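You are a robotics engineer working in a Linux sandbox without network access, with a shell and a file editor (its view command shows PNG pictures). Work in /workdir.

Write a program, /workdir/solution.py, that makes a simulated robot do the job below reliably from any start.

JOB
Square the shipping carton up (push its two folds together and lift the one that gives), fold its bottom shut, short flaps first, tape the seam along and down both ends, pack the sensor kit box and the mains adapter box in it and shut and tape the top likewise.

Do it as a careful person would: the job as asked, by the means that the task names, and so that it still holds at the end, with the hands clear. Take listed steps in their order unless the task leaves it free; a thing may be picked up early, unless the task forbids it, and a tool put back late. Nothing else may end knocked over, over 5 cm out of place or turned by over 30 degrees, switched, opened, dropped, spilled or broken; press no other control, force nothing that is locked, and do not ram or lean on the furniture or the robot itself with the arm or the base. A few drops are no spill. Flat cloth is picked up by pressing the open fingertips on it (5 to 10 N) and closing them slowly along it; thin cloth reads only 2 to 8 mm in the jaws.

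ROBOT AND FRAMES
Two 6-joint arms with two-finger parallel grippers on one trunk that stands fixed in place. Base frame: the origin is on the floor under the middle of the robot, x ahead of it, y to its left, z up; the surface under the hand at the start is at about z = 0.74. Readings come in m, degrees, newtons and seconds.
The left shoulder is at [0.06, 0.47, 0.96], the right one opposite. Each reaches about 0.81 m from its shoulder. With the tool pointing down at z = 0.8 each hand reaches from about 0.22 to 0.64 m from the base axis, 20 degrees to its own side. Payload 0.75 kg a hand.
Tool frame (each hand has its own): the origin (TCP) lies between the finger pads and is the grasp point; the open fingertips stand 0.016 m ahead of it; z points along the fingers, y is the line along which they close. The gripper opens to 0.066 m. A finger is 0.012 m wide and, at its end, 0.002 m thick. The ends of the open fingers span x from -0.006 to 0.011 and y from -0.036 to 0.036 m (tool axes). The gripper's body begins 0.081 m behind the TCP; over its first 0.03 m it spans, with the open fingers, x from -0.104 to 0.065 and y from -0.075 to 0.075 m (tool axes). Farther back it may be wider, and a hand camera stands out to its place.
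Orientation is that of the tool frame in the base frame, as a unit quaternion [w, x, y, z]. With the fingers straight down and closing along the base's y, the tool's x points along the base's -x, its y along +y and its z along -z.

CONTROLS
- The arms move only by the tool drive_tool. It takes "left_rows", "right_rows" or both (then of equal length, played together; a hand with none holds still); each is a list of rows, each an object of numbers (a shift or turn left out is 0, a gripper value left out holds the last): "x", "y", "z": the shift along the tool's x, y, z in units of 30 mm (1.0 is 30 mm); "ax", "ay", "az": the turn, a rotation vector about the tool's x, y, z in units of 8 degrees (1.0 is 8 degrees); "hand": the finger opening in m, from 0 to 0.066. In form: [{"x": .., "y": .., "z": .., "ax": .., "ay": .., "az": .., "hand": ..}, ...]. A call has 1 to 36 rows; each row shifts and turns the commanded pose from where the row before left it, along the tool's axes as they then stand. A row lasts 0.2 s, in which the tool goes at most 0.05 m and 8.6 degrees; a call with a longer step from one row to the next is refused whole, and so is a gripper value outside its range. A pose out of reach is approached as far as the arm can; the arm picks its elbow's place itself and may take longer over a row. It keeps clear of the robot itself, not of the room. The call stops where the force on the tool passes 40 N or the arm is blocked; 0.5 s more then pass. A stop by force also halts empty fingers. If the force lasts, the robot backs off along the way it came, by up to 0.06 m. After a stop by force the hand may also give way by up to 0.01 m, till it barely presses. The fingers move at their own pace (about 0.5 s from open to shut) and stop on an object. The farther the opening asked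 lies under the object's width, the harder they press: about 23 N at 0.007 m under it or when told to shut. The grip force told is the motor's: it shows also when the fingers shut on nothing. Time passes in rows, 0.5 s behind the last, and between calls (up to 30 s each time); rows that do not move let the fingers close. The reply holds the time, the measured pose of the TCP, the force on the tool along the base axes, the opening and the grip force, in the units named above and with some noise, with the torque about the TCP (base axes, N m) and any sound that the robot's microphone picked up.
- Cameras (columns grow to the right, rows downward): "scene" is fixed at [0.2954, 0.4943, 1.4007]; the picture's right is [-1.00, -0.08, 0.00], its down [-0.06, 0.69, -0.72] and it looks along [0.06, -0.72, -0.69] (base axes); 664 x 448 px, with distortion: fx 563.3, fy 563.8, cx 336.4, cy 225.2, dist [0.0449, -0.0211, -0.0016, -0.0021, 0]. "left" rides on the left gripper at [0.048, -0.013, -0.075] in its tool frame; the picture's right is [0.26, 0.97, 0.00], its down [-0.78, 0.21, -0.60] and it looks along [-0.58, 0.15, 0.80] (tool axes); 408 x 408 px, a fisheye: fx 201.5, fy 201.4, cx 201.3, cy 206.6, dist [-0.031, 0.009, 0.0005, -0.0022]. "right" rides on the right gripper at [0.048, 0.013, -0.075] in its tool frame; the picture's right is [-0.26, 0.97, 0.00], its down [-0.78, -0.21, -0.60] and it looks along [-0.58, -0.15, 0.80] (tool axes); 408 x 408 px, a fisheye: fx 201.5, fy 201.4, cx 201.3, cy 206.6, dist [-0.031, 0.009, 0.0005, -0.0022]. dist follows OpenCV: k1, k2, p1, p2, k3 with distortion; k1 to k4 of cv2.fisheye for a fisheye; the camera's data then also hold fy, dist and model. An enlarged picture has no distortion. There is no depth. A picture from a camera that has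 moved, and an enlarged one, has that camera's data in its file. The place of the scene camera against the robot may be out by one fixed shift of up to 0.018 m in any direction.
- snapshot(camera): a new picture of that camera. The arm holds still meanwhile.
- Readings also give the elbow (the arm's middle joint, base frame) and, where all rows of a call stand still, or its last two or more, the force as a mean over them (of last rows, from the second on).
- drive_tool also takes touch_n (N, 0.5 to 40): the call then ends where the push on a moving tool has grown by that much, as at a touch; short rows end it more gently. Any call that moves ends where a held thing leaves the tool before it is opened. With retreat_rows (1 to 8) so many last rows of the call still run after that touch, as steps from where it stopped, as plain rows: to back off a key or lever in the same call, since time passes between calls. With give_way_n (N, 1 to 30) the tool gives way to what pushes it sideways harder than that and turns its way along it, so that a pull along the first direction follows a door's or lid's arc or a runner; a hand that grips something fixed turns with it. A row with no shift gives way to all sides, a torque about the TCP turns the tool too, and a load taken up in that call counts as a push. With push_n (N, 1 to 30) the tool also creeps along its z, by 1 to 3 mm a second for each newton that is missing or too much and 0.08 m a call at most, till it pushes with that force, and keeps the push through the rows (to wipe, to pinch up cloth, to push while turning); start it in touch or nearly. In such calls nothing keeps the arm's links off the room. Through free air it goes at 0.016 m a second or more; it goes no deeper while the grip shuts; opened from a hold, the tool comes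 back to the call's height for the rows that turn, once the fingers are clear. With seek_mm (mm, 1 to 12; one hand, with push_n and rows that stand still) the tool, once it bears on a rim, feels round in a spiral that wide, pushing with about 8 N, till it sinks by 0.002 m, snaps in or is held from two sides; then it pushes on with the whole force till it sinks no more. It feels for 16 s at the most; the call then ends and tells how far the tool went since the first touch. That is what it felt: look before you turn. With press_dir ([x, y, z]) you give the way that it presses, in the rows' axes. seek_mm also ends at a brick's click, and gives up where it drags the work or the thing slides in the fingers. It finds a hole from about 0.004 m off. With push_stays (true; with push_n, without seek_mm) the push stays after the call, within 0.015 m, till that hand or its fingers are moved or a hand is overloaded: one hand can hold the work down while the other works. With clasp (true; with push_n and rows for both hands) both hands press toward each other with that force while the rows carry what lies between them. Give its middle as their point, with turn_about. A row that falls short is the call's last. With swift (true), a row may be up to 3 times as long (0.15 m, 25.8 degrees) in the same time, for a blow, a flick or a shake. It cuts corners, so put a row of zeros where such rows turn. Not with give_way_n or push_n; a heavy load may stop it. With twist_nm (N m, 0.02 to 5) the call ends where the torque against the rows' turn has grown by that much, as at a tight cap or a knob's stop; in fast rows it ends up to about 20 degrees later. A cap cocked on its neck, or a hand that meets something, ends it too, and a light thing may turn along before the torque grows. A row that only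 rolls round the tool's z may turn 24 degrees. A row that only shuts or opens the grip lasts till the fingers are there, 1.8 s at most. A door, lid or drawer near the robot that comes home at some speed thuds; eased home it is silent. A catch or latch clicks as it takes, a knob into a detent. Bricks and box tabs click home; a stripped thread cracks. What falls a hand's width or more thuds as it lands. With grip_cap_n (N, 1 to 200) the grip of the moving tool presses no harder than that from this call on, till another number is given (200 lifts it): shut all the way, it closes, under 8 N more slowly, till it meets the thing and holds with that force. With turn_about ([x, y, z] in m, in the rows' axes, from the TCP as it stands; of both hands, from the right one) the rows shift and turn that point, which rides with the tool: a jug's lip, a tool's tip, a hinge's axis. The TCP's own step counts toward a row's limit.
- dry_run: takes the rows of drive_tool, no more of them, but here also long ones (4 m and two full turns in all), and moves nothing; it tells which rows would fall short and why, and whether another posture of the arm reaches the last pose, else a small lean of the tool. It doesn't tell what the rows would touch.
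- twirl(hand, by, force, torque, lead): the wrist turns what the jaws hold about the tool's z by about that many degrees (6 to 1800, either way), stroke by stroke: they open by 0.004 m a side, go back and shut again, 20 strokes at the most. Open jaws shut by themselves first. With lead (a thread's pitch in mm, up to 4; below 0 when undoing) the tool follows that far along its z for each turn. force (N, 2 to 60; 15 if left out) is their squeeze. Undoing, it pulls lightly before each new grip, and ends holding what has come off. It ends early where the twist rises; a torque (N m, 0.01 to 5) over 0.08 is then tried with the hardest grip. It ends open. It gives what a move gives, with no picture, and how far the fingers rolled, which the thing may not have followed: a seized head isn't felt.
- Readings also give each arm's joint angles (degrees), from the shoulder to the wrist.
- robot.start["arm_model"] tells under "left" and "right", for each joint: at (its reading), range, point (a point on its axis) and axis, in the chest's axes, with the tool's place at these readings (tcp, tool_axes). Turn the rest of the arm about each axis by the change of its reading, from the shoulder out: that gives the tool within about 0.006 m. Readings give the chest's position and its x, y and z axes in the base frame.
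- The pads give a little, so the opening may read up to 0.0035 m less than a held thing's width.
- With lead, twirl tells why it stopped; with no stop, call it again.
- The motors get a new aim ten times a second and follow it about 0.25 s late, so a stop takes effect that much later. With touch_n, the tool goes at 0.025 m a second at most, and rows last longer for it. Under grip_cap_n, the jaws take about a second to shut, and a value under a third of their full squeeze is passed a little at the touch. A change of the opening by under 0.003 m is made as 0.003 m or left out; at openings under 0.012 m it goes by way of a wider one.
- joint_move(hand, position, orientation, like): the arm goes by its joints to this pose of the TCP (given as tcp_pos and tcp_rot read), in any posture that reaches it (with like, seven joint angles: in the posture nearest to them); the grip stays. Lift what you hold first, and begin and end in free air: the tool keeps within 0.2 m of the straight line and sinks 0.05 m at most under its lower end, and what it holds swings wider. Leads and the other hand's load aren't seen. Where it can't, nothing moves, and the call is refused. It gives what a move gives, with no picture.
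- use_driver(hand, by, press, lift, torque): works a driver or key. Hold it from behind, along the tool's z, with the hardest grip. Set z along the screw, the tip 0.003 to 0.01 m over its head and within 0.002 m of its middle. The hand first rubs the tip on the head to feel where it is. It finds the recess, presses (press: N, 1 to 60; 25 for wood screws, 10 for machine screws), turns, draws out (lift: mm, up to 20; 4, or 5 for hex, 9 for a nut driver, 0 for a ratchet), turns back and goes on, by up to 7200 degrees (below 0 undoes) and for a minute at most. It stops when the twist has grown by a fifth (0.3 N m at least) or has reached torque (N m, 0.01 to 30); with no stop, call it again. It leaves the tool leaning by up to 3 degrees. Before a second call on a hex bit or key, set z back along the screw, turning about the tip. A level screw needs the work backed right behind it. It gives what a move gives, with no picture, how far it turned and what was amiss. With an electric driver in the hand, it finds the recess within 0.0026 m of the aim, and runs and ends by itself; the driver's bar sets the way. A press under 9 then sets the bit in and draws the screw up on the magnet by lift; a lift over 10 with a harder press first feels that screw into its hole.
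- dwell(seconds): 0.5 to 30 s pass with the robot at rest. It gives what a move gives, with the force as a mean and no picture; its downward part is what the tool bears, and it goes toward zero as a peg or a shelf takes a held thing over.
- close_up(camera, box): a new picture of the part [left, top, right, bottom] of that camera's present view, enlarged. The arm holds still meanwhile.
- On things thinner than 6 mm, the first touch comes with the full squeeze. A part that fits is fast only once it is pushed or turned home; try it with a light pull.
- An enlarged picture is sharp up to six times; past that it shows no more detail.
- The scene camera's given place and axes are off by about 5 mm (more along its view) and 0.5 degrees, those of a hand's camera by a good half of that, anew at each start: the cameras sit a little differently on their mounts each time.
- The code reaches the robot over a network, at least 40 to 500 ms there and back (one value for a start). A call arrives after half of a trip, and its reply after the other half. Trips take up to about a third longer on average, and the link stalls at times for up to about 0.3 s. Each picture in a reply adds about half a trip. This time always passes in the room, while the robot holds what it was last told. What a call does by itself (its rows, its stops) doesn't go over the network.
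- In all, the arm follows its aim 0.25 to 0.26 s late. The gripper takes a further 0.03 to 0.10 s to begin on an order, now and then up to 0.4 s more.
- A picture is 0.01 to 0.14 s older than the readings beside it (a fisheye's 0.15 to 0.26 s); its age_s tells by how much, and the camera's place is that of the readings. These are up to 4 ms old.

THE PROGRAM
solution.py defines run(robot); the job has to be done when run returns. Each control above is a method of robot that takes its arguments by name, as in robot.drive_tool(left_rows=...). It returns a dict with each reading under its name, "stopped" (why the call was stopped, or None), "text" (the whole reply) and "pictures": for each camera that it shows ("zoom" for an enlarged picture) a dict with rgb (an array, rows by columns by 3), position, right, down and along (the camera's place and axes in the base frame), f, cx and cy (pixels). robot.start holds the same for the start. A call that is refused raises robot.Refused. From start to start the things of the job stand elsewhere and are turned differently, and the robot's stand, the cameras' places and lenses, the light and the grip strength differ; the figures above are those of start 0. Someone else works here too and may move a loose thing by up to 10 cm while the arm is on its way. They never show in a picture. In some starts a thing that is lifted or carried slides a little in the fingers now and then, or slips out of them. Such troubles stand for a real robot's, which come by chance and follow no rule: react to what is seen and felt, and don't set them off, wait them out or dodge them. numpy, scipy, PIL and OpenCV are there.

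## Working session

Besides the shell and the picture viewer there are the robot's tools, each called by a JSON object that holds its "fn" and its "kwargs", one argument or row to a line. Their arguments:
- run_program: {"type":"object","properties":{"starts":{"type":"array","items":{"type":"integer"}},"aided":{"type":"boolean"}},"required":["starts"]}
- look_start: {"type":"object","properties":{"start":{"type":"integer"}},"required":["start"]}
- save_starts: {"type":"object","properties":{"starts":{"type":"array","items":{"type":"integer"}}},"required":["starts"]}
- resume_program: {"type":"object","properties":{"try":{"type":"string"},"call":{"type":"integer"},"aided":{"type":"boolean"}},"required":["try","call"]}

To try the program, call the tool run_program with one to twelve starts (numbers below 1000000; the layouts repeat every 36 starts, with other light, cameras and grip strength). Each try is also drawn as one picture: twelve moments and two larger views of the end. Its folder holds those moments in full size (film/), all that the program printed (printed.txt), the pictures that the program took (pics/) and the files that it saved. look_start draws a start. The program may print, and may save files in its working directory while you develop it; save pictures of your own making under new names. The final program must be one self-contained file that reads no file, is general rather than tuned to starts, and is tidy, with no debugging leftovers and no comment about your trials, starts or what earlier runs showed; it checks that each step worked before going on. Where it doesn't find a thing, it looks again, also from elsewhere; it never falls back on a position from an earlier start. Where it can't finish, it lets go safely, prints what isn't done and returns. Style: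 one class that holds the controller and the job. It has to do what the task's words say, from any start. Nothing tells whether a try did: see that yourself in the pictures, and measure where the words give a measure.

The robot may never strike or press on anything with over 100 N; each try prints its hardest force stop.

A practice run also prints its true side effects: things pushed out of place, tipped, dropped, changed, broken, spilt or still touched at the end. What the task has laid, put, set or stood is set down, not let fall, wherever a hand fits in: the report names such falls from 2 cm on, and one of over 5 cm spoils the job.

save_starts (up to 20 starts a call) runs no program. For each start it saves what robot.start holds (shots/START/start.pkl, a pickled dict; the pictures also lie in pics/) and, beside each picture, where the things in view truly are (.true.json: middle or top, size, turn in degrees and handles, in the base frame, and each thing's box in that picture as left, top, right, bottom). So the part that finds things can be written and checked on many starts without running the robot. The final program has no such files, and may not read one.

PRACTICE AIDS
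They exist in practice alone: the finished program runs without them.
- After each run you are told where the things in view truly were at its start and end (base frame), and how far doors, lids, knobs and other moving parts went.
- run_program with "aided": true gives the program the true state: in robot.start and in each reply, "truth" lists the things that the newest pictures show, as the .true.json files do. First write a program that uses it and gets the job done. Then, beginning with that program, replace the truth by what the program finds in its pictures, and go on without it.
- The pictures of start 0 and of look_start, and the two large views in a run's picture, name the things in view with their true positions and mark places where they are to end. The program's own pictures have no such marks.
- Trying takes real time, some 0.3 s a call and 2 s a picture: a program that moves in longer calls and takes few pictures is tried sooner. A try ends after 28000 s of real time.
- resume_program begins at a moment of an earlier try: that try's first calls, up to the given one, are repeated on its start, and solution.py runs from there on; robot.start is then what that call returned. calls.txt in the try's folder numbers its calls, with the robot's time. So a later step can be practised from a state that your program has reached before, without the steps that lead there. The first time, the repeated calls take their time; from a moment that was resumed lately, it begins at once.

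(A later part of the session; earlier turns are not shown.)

View /workdir/tmp/m.png

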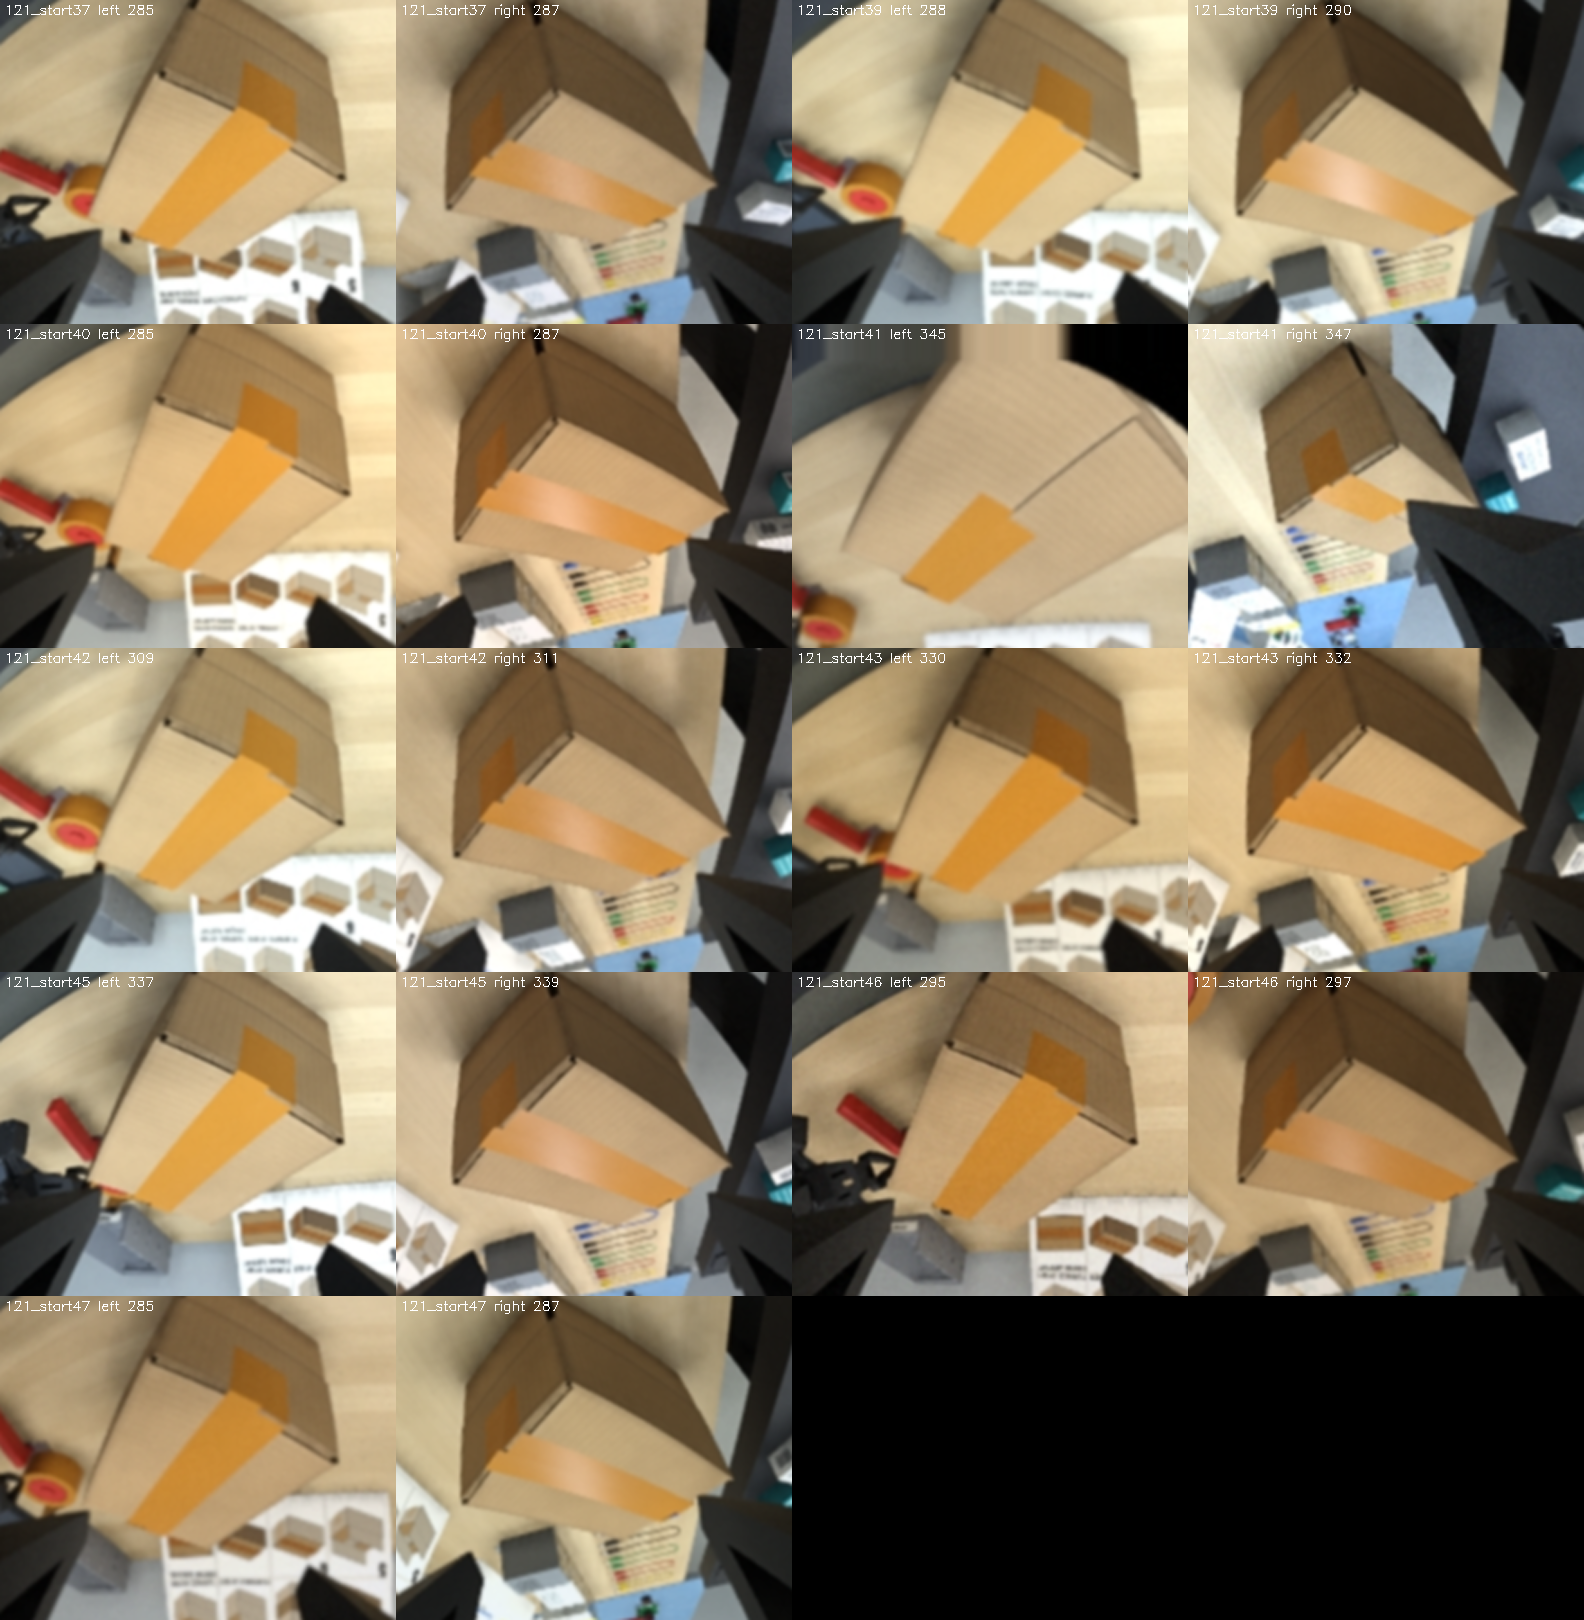

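```bash
cd /workdir && wc -l src/*.py && cat src/e_job.py
```

```text
   170 src/a_geom.py
   260 src/b_see.py
   351 src/c_arm.py
   191 src/d_sight.py
   616 src/e_job.py
   363 src/f_tape.py
  1951 total
class Job(Sight):
    def __init__(self, robot):
        super().__init__(robot)
        self.stance, self.flaps, self.shear = "flat", dict.fromkeys(FLAPS, 0.0), 0.0
        self.last_seen, self.views, self.packed = [], [], set()
        self.pitches = cycle((58, 54, 61))
        self.gun_home, self.steer, self.firmness = None, 0.0, 1.0
        self.strip_laid, self.torn, self.rips = False, False, 0

    def station(self):
        """How far ahead the carton is worked on: clear of the table's edge and of what stands at the back left."""
        fronts = [centre[0] - half[0] for name, (centre, half, _) in self.solids.items() if "clutter" in name and 0.05 < centre[1] < 0.4]
        return max(min([0.5, *fronts]) - 0.11, self.edge + 0.11)

    def middle(self):
        return vec(self.station(), 0, 90)

    # ---- the two boxes

    def grips_on(self, name):
        centre, yaw = self.things[name]
        tools = [(aim(yaw + back, pitch, roll), 1 + pitch / 45 - roll / 900) for back in (0, 180) for pitch in (90, 76, 62, 48)
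                 for roll in (0, 180)]
        return [(h, [(centre + Z * up - R[:, 2] * off, R) for up, off in ((0.012, 0.08), (0.012, 0), (0.07, 0))], merit)
                for h in HANDS for R, merit in tools]

    def come_to(self, name, choice, width=0.066, within=0.02):
        """Take a hand to the start of the way that `choice()` gives for a thing, until the thing is seen to have stayed.

        Gives the hand, and the way moved to where the thing now shows."""
        for _ in range(4):
            before, yaw = self.things[name]
            chosen = choice()
            self.stand_by(*(h for h in HANDS if chosen[0] not in (h, None)))
            (hand, way), = self.approach(chosen, grip=width).items()
            if self.recheck(name, [self.look(hand)]) < within:
                self.note("pick " + name)
                centre, now = self.things[name]
                swing = turn(2, wrap(now - yaw, 180))
                return hand, [(centre + swing @ (p - before), swing @ R) for p, R in way]
        raise Trouble(f"the {name} doesn't stay put")

    def pick(self, name, grips):
        """Lift a box by the best of the grips that `grips(name)` offers; gives the hand."""
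        hand, way = self.come_to(name, lambda: self.choose(grips(name), [name], 0.066))
        self.go(0.015, **{hand: blend(way[0], way[1], 0.6)})
        self.settle(hand)
        self.go(0.01, **{hand: way[1]})
        self.grip(**{hand: 0.03})
        if not 0.037 < self.opening(hand) < 0.059:
            self.release(hand)
            raise Trouble(f"the grip on the {name} missed")
        (p, R), (centre, yaw) = self.pose(hand), self.things[name]
        self.hold(hand, name, R.T @ (centre - p) * (1, 0, 1), way[1][1].T @ turn(2, yaw), BOX_BALLS)
        del self.solids[name]
        self.go(0.012, **{hand: way[2]})
        return hand

    def hold(self, hand, name, offset, axes, balls):
        """Note what a hand holds, and where its middle and its axes lie in the tool's frame."""
        self.held[hand] = dict(name=name, offset=offset, axes=axes, width=self.opening(hand),
                               balls=np.c_[offset + balls[:, :3] @ axes.T, balls[:, 3]])

    def drawing_choice(self, name):
        """A way for a fingertip to draw a box by its lid towards the middle, or the gun by its roll towards its place."""
        centre, yaw = self.things[name]
        if name == GUN:
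            tops = [(centre + turn(2, yaw) @ LIES[self.lie][0] @ ROLL + Z * 0.029, 1)]
            pull = 0.1 * unit((self.gun_home[0] + 0.05 * X - tops[0][0]) * (1, 1, 0))
        else:
            pull = 0.08 * unit(vec(self.station(), 0.05, centre[2]) - centre)
            ahead = heading(yaw) * np.sign(heading(yaw) @ pull) * BOXES[name][0]
            tops = [(centre + Z * 0.02 + ahead * lead, 1 - lead) for lead in (0.15, 0.36)]
        options = []
        for h, (point, merit), swing, pitch, roll in product(HANDS, tops, (0, -25, 25, -50, 50), (55, 45, 70, 39, 85), (90, -90, 0)):
            R = aim(bearing(point - self.shoulder[h]) + swing, pitch, roll)
            moves = (Z * 0.04 - 0.04 * R[:, 2], Z * 0.025, 0 * Z, pull, pull + Z * 0.04, pull + Z * 0.05 - 0.05 * R[:, 2])
            options.append((h, [tips_at(point + move, R) for move in moves], merit - 0.2 * (pitch < 40)))
        return self.choose(options, [name, "handle"], 0)

    def draw_nearer(self, name):
        """Draw a thing that can't be gripped where it lies into the open."""
        hand, way = self.come_to(name, partial(self.drawing_choice, name))
        centre, yaw = self.things[name]
        self.grip(**{hand: 0})
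        self.go(0.012, **{hand: way[1]})
        self.go(0.008, push={hand: -Z * (9 if name == GUN else 5)}, **{hand: way[2]})
        self.go(0.008, **{hand: way[3]})
        self.go(0.012, push={hand: np.zeros(3)}, **{hand: way[4]})
        self.note_place(name, (*(centre + way[3][0] - way[2][0])[:2], yaw))
        self.go(0.02, {hand: 0.066}, **{hand: way[5]})
        self.recheck(name, [self.look(hand)])

    def put_on_deck(self, hand):
        name, offset, axes = (self.held[hand][key] for key in ("name", "offset", "axes"))
        spots = [vec(0.1, y, DECK + 0.02) for y in (0.085, -0.045, 0.215)]
        spots = [spot for spot in spots if all(np.linalg.norm(spot - self.things[other][0]) > 0.12 for other in BOXES if other != name)]
        options = [(hand, [(spot + Z * up - R @ offset, R) for up in (0.06, 0.003, 0.07)], 0.7 ** k)
                   for k, spot in enumerate(spots) for yaw in range(0, 360, 30) for R in [turn(2, yaw) @ axes.T]]
        way = self.approach(self.choose(options, ["load"]))[hand]
        self.go(0.008, **{hand: way[1]})
        self.release(hand)
        p, R = way[1]
        self.note_place(name, (*(p + R @ offset)[:2], bearing(R @ axes[:, 0])), DECK)
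        self.go(0.015, **{hand: way[2]})
        self.stand_by(hand)

    def clear_table(self):
        """Set both boxes aside, the easier one first."""
        for name in sorted(BOXES, key=lambda name: -max(self.choose(self.grips_on(name), [name], 0.066)[3], self.drawing_choice(name)[3] / 10)):
            self.park(name)
            self.mark('parkA')

    def park(self, name):
        """Set a box aside on the robot's deck, which clears the table and brings it within the left hand's reach."""
        if self.things[name][0][2] > DECK and self.choose(self.deck_grips(name), [name], 0.066)[0]:
            return
        for _ in range(3):
            if self.choose(self.grips_on(name), [name], 0.066)[3] > 3:
                break
            self.draw_nearer(name)
        self.put_on_deck(self.pick(name, self.grips_on))

    # ---- opening the carton

    def see_pack(self):
        centre = self.things[PACK][0]
        attitudes = [(yaw, pitch) for pitch in (70, 58) for yaw in (55, 30, 80)]
        return self.recheck(PACK, [self.watch("right", centre, attitudes, 0.24)])

    def touch_down(self, ways):
        """Press the fingertips down at their ways' second poses; gives the ways, moved to the height at which they bear."""
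        self.go(0.012, **{h: (way[1][0] + Z * 0.012, way[1][1]) for h, way in ways.items()})
        self.go(0.002, push={h: -4 * Z for h in ways}, **{h: (way[1][0] - Z * 0.002, way[1][1]) for h, way in ways.items()})
        return {h: [(p + Z * (self.pose(h)[0][2] - way[1][0][2] + 0.0012), R) for p, R in way] for h, way in ways.items()}

    def sliding_options(self, hand, goal, swing, reaches):
        """Ways for a fingertip amid a wall of the flat carton, on its hand's side, to slide the carton to a goal and turn it."""
        (centre, yaw), options = self.things[PACK], []
        side = heading(yaw) * SIDE[hand] * np.copysign(1, heading(yaw + swing / 2)[1])
        for reach, pitch, roll in product(reaches, (75, 62, 52), (90, -90)):
            points = [centre + (goal - centre) * share + turn(2, swing * share) @ side * reach + Z * 0.004 for share in np.linspace(0, 1, 4)]
            R = aim(bearing(points[2] - self.shoulder[hand]), pitch, roll)
            if points[0][0] > self.edge + 0.02:
                options.append((hand, [tips_at(p, R) for p in (points[0] + Z * 0.045, *points, points[-1] + Z * 0.05)], 1 - abs(reach - 0.12)))
        return options

    def opening_room(self, centre, yaw, pitch):
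        return min(10, least(self.opening_choices(centre, yaw, pitch)))

    def line_up_pack(self, pitch):
        """Slide the flat carton under the fingertips to where it can be opened, its folds to the left and right."""
        goals = [(vec(max(self.station() - nearer, self.edge + 0.115), y, TABLE + 0.007), square)
                 for nearer, square, y in product((0, 0.025, 0.05), (-90, -97), (-0.06, -0.045, -0.03))]
        goal, square = max(goals, key=lambda goal: min(self.opening_room(goal[0] + off, goal[1], pitch)
                                                       for off in (-0.015 * Y, 0.015 * Y, 0.01 * X)))
        if 'DRAW' in globals(): print('   goal', goal, square)
        for _ in range(7):
            self.see_pack()
            self.note("pack")
            centre, yaw = self.things[PACK]
            move, swing = goal - centre, np.clip(wrap(square - yaw), -40, 40)
            if np.linalg.norm(move) < 0.03 and abs(swing) < 9 and self.opening_room(centre, yaw, pitch) > 1:
                return
            end = goal
            choices = [self.choose(self.sliding_options(h, end, swing, (0.12, 0.145, 0.08)), [PACK, "table"], 0) for h in HANDS]
            if not all(choice[0] for choice in choices):
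                end, swing = centre + move * min(1, 0.12 / np.linalg.norm(move)), 0
                choices = [self.choose([way for h in HANDS for way in self.sliding_options(h, end, 0, (0, 0.08))], [PACK, "table"], 0)]
            ways = self.touch_down(self.approach(*choices, grip=0))
            self.go(0.01, push={h: 2 * unit(way[-2][0] - way[1][0] + 1e-6) - 3.5 * Z for h, way in ways.items()},
                    **{h: way[1:-1] for h, way in ways.items()})
            self.note("slid")
            self.go(0.012, push={h: np.zeros(3) for h in ways}, **{h: ways[h][-1] for h in ways})
            self.note_place(PACK, (*end[:2], yaw + swing))
            self.stand_by("left")
        raise Trouble("the flat carton doesn't slide into place")

    def opening_choices(self, centre, yaw, pitch):
        """Ways for the left hand to stop its fold, and for the right one to lift the other about the crease under it."""
        u, base = heading(yaw), vec(*centre[:2], TABLE)
        stops = [(-0.197, 0.06), (-0.197, 0.001), (-0.172, 0.001), (-0.22, 0.008), (-0.27, 0.04)]
        heel = (0.194, 0.011 * heading(pitch)[0], 0)
        lifts = [(0.194, 0.06, 0), heel, heel, *((*((0.04, 0.002) + 0.154 * heading(a)[:2]), a) for a, _ in OPENING), (0.035, 0.195, 100)]
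        left = [("left", [tips_at(base + u * s + Z * up, aim(yaw, 46.5, roll)) for s, up in stops], 1) for roll in (90, -90)]
        right = [("right", [tips_at(base + u * s + Z * up, aim(yaw + 180, np.interp(angle, (12, 55, 110), (pitch, *later))))
                            for s, up, angle in lifts], merit) for later, merit in (((78, 88), 1), ((74, 78), 0.6))]
        return self.choose(left, [PACK, "table"], 0), self.choose(right, [PACK, "table"], 0.03)

    def lift_fold(self, pitch):
        """Push the folds together and lift the right one, which gives, until the walls stand past the square.

        With its heel on the table, a finger at this pitch meets the fold on its crease, where the least force does."""
        centre, yaw = self.things[PACK]
        u, free = heading(yaw), {h: np.zeros(3) for h in HANDS}
        left, right = self.opening_choices(centre, yaw, pitch)
        lift, stop = self.touch_down({**self.approach(right, grip=0.03), **self.approach(left, grip=0)}).values()
        self.go(push=free, left=stop[1], right=lift[1])
        self.settle(*HANDS, within=0.001)
        self.go(0.003, push={"left": 3.5 * u - 2 * Z}, left=[stop[1], *stop[1:3]])
        self.go(push={"left": 4 * u - 2 * Z, "right": -4 * u}, left=[stop[2]] * 6, right=lift[2])
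        spans = []
        for k, (angle, force) in enumerate(OPENING):
            along, up, _ = force * heading(angle)
            poses = {"left": stop[2]} if k < 8 else {}
            self.go(0.008, push={"left": max(along, 1) * u - min(2.5 + k, 3) * Z, "right": -along * u - up * Z}, right=lift[k + 3], **poses)
            apart = self.tips("right") - self.tips("left")
            spans.append(np.linalg.norm(apart))
            self.note(f"pop {angle} {spans[-1]:.3f} {np.hypot(apart @ u - 2 * (LONG + SKIN), apart[2]):.3f}")
            slipped = k < 8 and np.hypot(apart @ u - 2 * (LONG + SKIN), apart[2]) < 0.125
            if slipped or (k == 4 and spans[4] > spans[1] - 0.01):
                self.go(0.01, push={"left": 3 * u - Z, "right": -3 * u}, left=stop[2], right=lift[3])
                self.go(0.01, push=free, left=stop[1::-1], right=[blend(lift[1], lift[0], 0.2), lift[0]])
                raise Trouble("the flat carton doesn't open")
            if k == 5:
                del self.solids[PACK]
                self.place_carton("lying", *(centre - u * 0.03)[:2], yaw + 180, 20)
            if k == 7:
                self.go(0.015, push={"left": free["left"]}, left=stop[-2:])
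        self.go(0.02, push=free, right=lift[-1])

    def square_up(self):
        if self.stance == "flat":
            pitch = next(self.pitches)
            self.line_up_pack(pitch)
            self.mark('lined')
            self.lift_fold(pitch)
        try:
            self.see_carton(spread=0.012, shear=12)
            require(self.shear < 50, "the carton has fallen flat again")
        except Trouble:
            self.stance, self.last_seen = "flat", []
            del self.solids["carton"]
            self.find(PACK)
            raise

    # ---- the opened carton

    def spot(self, along=0.0, across=0.0, up=0.0):
        """A point of the carton: along its seam to the left, across it to the near side, and up from its middle."""
        return self.carton[0] + self.carton[1] @ vec(along, across, up)

    def place_carton(self, stance, x, y, yaw, shear=0.0, **flaps):
        self.stance, self.place, self.shear = stance, vec(x, y, yaw), shear
        self.flaps.update(flaps)
        self.carton = centre, C = carton_frame(stance, x, y, yaw, shear if stance == "lying" else 0)
        if stance == "lying":
            self.solids["carton"] = block(centre, (2 * (LONG + abs(C[:, 1] @ C[:, 0]) * WIDE), 0.25, 2 * (centre[2] - TABLE)), turn(2, yaw))
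            return
        top = centre[2] + HIGH_HINGE
        self.solids["carton"] = block((x, y, (top + TABLE) / 2), (2 * (LONG + SKIN), 2 * (WIDE + SKIN), top - TABLE), C)
        for name, angle in self.flaps.items():
< truncated lines 261-362 >
... begin, end):
        return self.best_clasp([self.clasp_ways(begin, end, (0, roll), tool_roll, -0.018 * Z, (8, -8))
                                for roll, tool_roll in product((180, -180), (180, 0))])

    def shows_tape(self, view, spots):
        """Which spots (along, across, up) of the carton show more of the tape's colour than the card on both sides."""
        points = np.array([[self.spot(along, across, up) for across in (on, -0.05, 0.05)] for along, on, up in spots])
        return tints(view, points)[..., 2] @ (1, -0.5, -0.5) * in_sight(view, points[:, 0]) > 0.12

    def is_bottom_up(self):
        """Upside down and shut or upright and open, the carton has the same outline; its tape tells which it is."""
        before = self.carton_state()
        self.place_carton("inverted", *self.place, **dict.fromkeys(FLAPS, 90.0))
        if np.any([self.shows_tape(view, SEAM) for view in self.views], 0).mean() < 0.6:
            self.place_carton("upright", *self.place, **dict(zip(FLAPS, before[1][4:] * (before[0] == "upright"))))
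        self.last_seen = [self.carton_state()]
        return self.stance == "inverted"

    def turn_over(self):
        if self.is_bottom_up():
            places = [self.middle() + (-nearer, left, 0) for nearer, left in ((0, 0), (0, 0.025), (0.02, 0.025), (0.02, 0.05))]
            place = max(places, key=lambda place: min(least(self.turning_choices(place - (0, 0.012, 0), place)), 8))
            self.carry(place, 0.015)
            self.clasp(self.turning_choices(self.place, place), 0.05, 6)
            self.place_carton("upright", *place, **dict.fromkeys(FLAPS, 0.0))
            self.last_seen = []
            self.see_carton(spread=0.012)
        require(not self.is_bottom_up(), "the carton is still upside down")

    def carry_choices(self, start, end, lift):
        """Ways to move the carton between two fingertips. These grip the card when they meet it squarely or at a wide slant."""
        stages = [(0, 0.03, 0.04), (0, 0, 0.03), (0, 0, 0)] + [(share, lift, 0) for share in np.linspace(0, 1, 4)]
        stages += [(1, 0.001, 0), (1, 0.001, 0.03), (1, 0.04, 0.05)]
        frames = [(*carton_frame(self.stance, *(start + (end - start) * share)), up, off) for share, up, off in stages]
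        attitudes = list(product((0, 25, -25, 50, -50), (90, -90)))
        return [self.on_carton(h, [[tips_at(p + C @ (SIDE[h] * (LONG + SKIN + off), 0, 0.015 + up),
                                            C @ turn(0, cant) @ aim(90 + 90 * SIDE[h], 51, roll)) for p, C, up, off in frames]
                                   for cant, roll in attitudes], 0, [1 - abs(cant) / 200 for cant, _ in attitudes])
                for h in HANDS]

    def carry(self, end, within=0.012):
        """Move the carton to a place (x, y, yaw); once it is packed, it slides."""
        for _ in range(3):
            if np.linalg.norm((self.place - end) * (1, 1, 0.003)) < within:
                return
            self.clasp(self.carry_choices(self.place, vec(*end), 0.015 * (self.stance == "inverted")), 0, 4.5)
            self.place_carton(self.stance, *end)
            self.see_carton()

    # ---- flaps

    def on_flap(self, name, angle, radius, off=0.0):
        """A point off the outer face of an upper flap that is folded in by `angle`, and the way to push it in."""
        hinge, axes = flap_frame(name, angle)
        return self.spot(*(hinge + axes @ (0, radius, SKIN + off))), -self.carton[1] @ axes[:, 2]

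    def crease_choice(self, hand):
        """A way to fold a short flap right down with one finger and pinch it against its wall, so that it stays."""
        t, w = self.carton[1].T[:2]
        out = t * SIDE[hand]
        stages = [(0, 0.035, 22)] + [(a, 0.002, lean) for a, lean in zip(SHORT_FOLD, (22, 20, 16, 12, 8, 8))]
        ways = []
        for pitch in (72, 64):
            way = []
            for angle, off, lean in stages:
                R = rotation(np.cross(Z, out) * np.radians(lean)) @ aim(bearing(-w), pitch)
                finger = R[:, 1] * np.sign(R[:, 1] @ out) * 0.034
                way.append(tips_at(self.on_flap(hand, angle, 0.045, off)[0] - w * 0.035 + finger, R))
            pinch = tips_at(self.spot(SIDE[hand] * (LONG - 0.002), -0.035, LOW_HINGE - 0.024), R)
            ways.append(way + [pinch, (pinch[0] + Z * 0.07 + out * 0.015, R), (pinch[0] + Z * 0.13 + out * 0.06, R)])
        return self.from_above(hand, ways, 0.066, [1, 0.8])

    def reach_flaps(self, **flaps):
        """Bring hands to flaps, each given as its name and its (angle, radius, distance off) stages; gives their ways.

        Closed fingertips come from their own side; two open ones on the near flap keep the carton from turning."""
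        t, w = self.carton[1].T[:2]
        ways = {}
        for hand, (name, stages) in flaps.items():
            points = np.array([self.on_flap(name, *stage)[0] for stage in stages])
            outside, yaw, width = np.sign(stages[0][2]), bearing(-SIDE[hand] * t), 0
            if name in HANDS:
                points, attitudes = points - 0.035 * w, product(yaw + vec(0, 12, -12), (42, 34), (90, -90))
            elif name == "near" and outside > 0:
                points, attitudes, width = points + 0.014 * t, product([bearing(-w)], (30, 38)), 0.066
            else:
                attitudes = product(yaw + vec(12, 0, -15), (62, 55, 46)) if outside > 0 else product(yaw - vec(9, 5), (60, 57))
            options = [[tips_at(p, aim(*attitude)) for p in points] for attitude in attitudes]
            choice = self.from_above(hand, options, width, [0.95 ** k for k in range(len(options))])
            ways.update(self.descend(choice, grip=width))
        return ways

    def back(self, hand, wall):
        """Put a hand against a wall, so that the carton can't slide away from the other; gives the way off."""
        off = 0.007 if wall == "far" else 0.001
        clear, backing = self.reach_flaps(**{hand: (wall, [(0, -0.014, 0.035), (0, -0.014, off)])})[hand]
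        self.go(0.008, **{hand: backing})
        return {hand: [clear, (clear[0] + Z * 0.05, clear[1])]}

    def fold(self, ways, names, angles, force):
        """Go on through the hands' ways, pushing flaps through a row of angles; a hand without a flap pushes back."""
        push = {h: np.array([force * min(k, 1) * self.on_flap(names[h], min(angle, 90), 0)[1] for k, angle in enumerate(angles)])
                for h in names}
        self.go(0.01, **{h: ways[h][1] for h in ways})
        self.note("fold 0")
        ways = {h: ways[h][1:len(angles) + 1] for h in ways}
        for h, mate in zip(HANDS, HANDS[::-1]):
            if h not in names:
                share = 0.5 if self.push[h].any() else 1
                ways[h], push[h] = ways.get(h, [self.goal(h)] * len(angles)), self.push[h] - push[mate] * (share, share, 0)
        self.go(0.009, push=push, **ways)
        self.note("fold end")

    def crease(self, *hands):
        """Fold short flaps right down, and keep them pinched against their walls; gives the ways off."""
        ways = {}
        for h in hands:
            ways.update(self.descend(self.crease_choice(h), grip=0.066))
        self.fold(ways, {h: h for h in hands}, SHORT_FOLD, 3.5)
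        self.go(0.01, push={h: np.zeros(3) for h in hands}, **{h: ways[h][-3] for h in hands})
        self.note("short down")
        down = [h for h in hands if self.pose(h)[0][2] - self.goal(h)[0][2] < 0.015]
        if down:
            self.grip(**dict.fromkeys(down, 0.004))
        self.note("pinched")
        self.place_carton(self.stance, *self.place, **{h: 98 if h in down else 30 for h in hands})
        self.last_seen = []
        off = {h: ways[h][-2:] for h in hands}
        if len(down) < len(hands):
            self.unpinch(off)
            raise Trouble("a short flap didn't go down")
        return off

    def unpinch(self, ways):
        self.grip(**dict.fromkeys(ways, 0.066))
        self.go(0.02, **ways)

    def fold_flap(self, hand, name, last=90):
        """Fold a flap down and stay on it, pressing the carton to the table; gives the way off."""
        radius = 0.042 if name in HANDS else 0.046 if name == "near" and self.flaps[name] > 32 else 0.057
        lead = 0.01 * (name == "near")
        angles = np.linspace(np.clip(self.flaps[name] - 15, -12, 20), last, 6)
        stages = [(angles[0], 0.04 - 0.001 * min(self.flaps[name], 0)), (angles[0], 0.004)]
        stages += [(a, 0.004 - lead * heading(a)[0]) for a in angles[1:]] + [(65, 0.005), (40, 0.015), (25, 0.05)]
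        ways = self.reach_flaps(**{hand: (name, [(angle, radius, off) for angle, off in stages])})
        self.fold(ways, {hand: name}, angles, 3.5 + 100 * lead)
        self.go(push={hand: -8 * Z}, **{hand: [self.goal(hand)] * 2})
        self.place_carton(self.stance, *self.place, **{name: last})
        self.note("long down")
        return {hand: ways[hand][-3:]}

    def crease_backed(self, hand):
        """Crease one short flap while the other hand backs the other end; gives the way off."""
        mate = HANDS[hand == "left"]
        backing, off = self.back(mate, mate), self.crease(hand)
        self.go(0.015, push={mate: np.zeros(3)}, **backing)
        return off

    def let_up(self, ways, hand, name):
        """Leave a long flap, which springs back halfway, and check that the hand had it right down."""
        tips = self.tips(hand)
        self.go(0.012, push={h: np.zeros(3) for h in ways}, **ways)
        self.place_carton(self.stance, *self.place, **{n: 50 for n in ("near", "far") if self.flaps[n] > 80})
        self.last_seen = []
        self.see_carton()
        _, across, up = (tips - self.carton[0]) @ self.carton[1]
        if 'DRAW' in globals(): print('   let up', name, round(1000 * (WIDE - across * FLAPS[name][1])), round(1000 * (up - HIGH_HINGE)))
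        down = np.degrees(np.arctan2(WIDE - across * FLAPS[name][1], max(up - HIGH_HINGE - 0.006, 0.008))) > 62
        self.place_carton(self.stance, *self.place, **{name: 50 if down else 15})
        self.last_seen = []
        require(down, f"the {name} flap didn't go down")

    def folded(self, *names):
        return all(self.flaps[name] > (68 if name in HANDS else 41) for name in names)

    def shut_bottom(self):
        """The empty carton slides easily, so one hand always works against the other."""
        if standing := [h for h in HANDS if not self.folded(h)]:
            self.carry(self.middle(), 0.025)
            self.unpinch(self.crease(*HANDS) if len(standing) == 2 else self.crease_backed(*standing))
            self.see_carton()
            self.mark('short')
        require(self.folded(*HANDS), "a short flap stands out")
        for hand, name, mate, wall in (("right", "far", "left", "near"), ("left", "near", "right", "far")):
            if not self.folded(name):
                self.carry(self.middle(), 0.025)
                self.let_up({**self.back(mate, wall), **self.fold_flap(hand, name)}, hand, name)

    def shut_top(self):
        """Over the boxes the right flap can't be creased, so it is held until the near flap keeps it in."""
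        if self.flaps["near"] < 32:
            if max(self.flaps["near"], self.flaps["far"]) > 10:
                self.splay_long_flaps()
            self.carry(self.middle(), 0.025)
            off = self.crease_backed("left")
            self.fold_flap("right", "right", 116)
            self.unpinch(off)
            off = self.fold_flap("left", "near")
            self.shift(0.012, right=0.04 * Z - 0.06 * self.carton[1][:, 0])
            self.place_carton(self.stance, *self.place, right=90)
            self.let_up(off, "left", "near")
            self.mark('near')
        if not self.folded("near", "far"):
            self.carry(self.middle(), 0.04)
            self.let_up({**self.fold_flap("left", "near"), **self.fold_flap("right", "far")}, "right", "far")

    def splay(self, hand, name, mate, other):
        """Bend a long flap outwards, while the other hand bears low on the other flap."""
        angles, rest = (0, -25, -50, -72), self.flaps[other]
        backing = [(rest, 0.052, -0.025), *((rest - give, 0.04, -0.006) for give in (0, 20, 28, 26))]
        bending = [(max(self.flaps[name], 0), 0.052, -0.025), *((angle, 0.055, -0.007) for angle in angles), (-20, 0.052, -0.03)]
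        ways = self.reach_flaps(**{mate: (other, backing)})
        self.go(0.01, **{mate: ways[mate][1]})
        ways.update(self.reach_flaps(**{hand: (name, bending)}))
        self.fold(ways, {hand: name}, angles, -3.7)
        self.go(0.012, push={h: np.zeros(3) for h in HANDS}, **{hand: ways[hand][-1], mate: ways[mate][1]})
        self.shift(0.02, **{h: Z * 0.065 + SIDE[h] * 0.02 * self.carton[1][:, 0] for h in HANDS})
        self.place_carton(self.stance, *self.place, **{name: -30})
        self.see_carton()

    def splay_long_flaps(self):
        """Make room for a hand in the carton."""
        for roles in [("right", "far", "left", "near"), ("left", "near", "right", "far")] * 2:
            if self.flaps[roles[1]] > (-22 if roles[1] == "far" else -15):
                self.carry(self.middle(), 0.04)
                self.splay(*roles)
        require(self.flaps["near"] < -9 and self.flaps["far"] < -15, "the long flaps don't stay open")

    # ---- packing

    def deck_grips(self, name):
        centre, yaw = self.things[name]
        return [("left", [(centre + Z * up, aim(yaw + back, 83)) for up in (0.09, 0.021, 0.08)], 1) for back in (0, 180)]

    def is_packed(self, name):
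        centre, C = self.carton
        return np.all(abs((self.things[name][0] - centre) @ C)[:2] < (LONG, WIDE))

    def pack(self, name):
        """Take a box from the deck and set it down in the carton, across the seam."""
        if not self.is_packed(name):
            self.park(name)
            self.splay_long_flaps()
            self.carry(self.middle(), 0.025)
            self.pick(name, self.deck_grips)
            self.confirm_carton("right")
            w, way = self.carton[1][:, 1], []
            for along, height, lean in SET_DOWN[name]:
                R = rotation(w * np.radians(lean)) @ aim(bearing(-w), 83)
                way.append((vec(*self.spot(along)[:2], TABLE + height) - R @ self.held["left"]["offset"], R))
            self.approach(self.choose([("left", way, 1)], ["load", "carton", *FLAPS], 0.066))
            for pose in way[1:]:
                self.go(0.008, left=pose)
                self.note("lower " + name)
                require(self.pose("left")[0][2] - pose[0][2] < 0.02, f"the {name} doesn't go down into the carton")
            self.release("left")
            self.note_place(name, (*self.spot(along)[:2], bearing(w)))
            self.go(0.01, left=way[-2::-1])
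            self.recheck(name, [self.look("left")], 0.36)
            self.see_carton()
            require(self.is_packed(name), f"the {name} isn't in the carton")
        del self.solids[name]
        self.packed.add(name)
```

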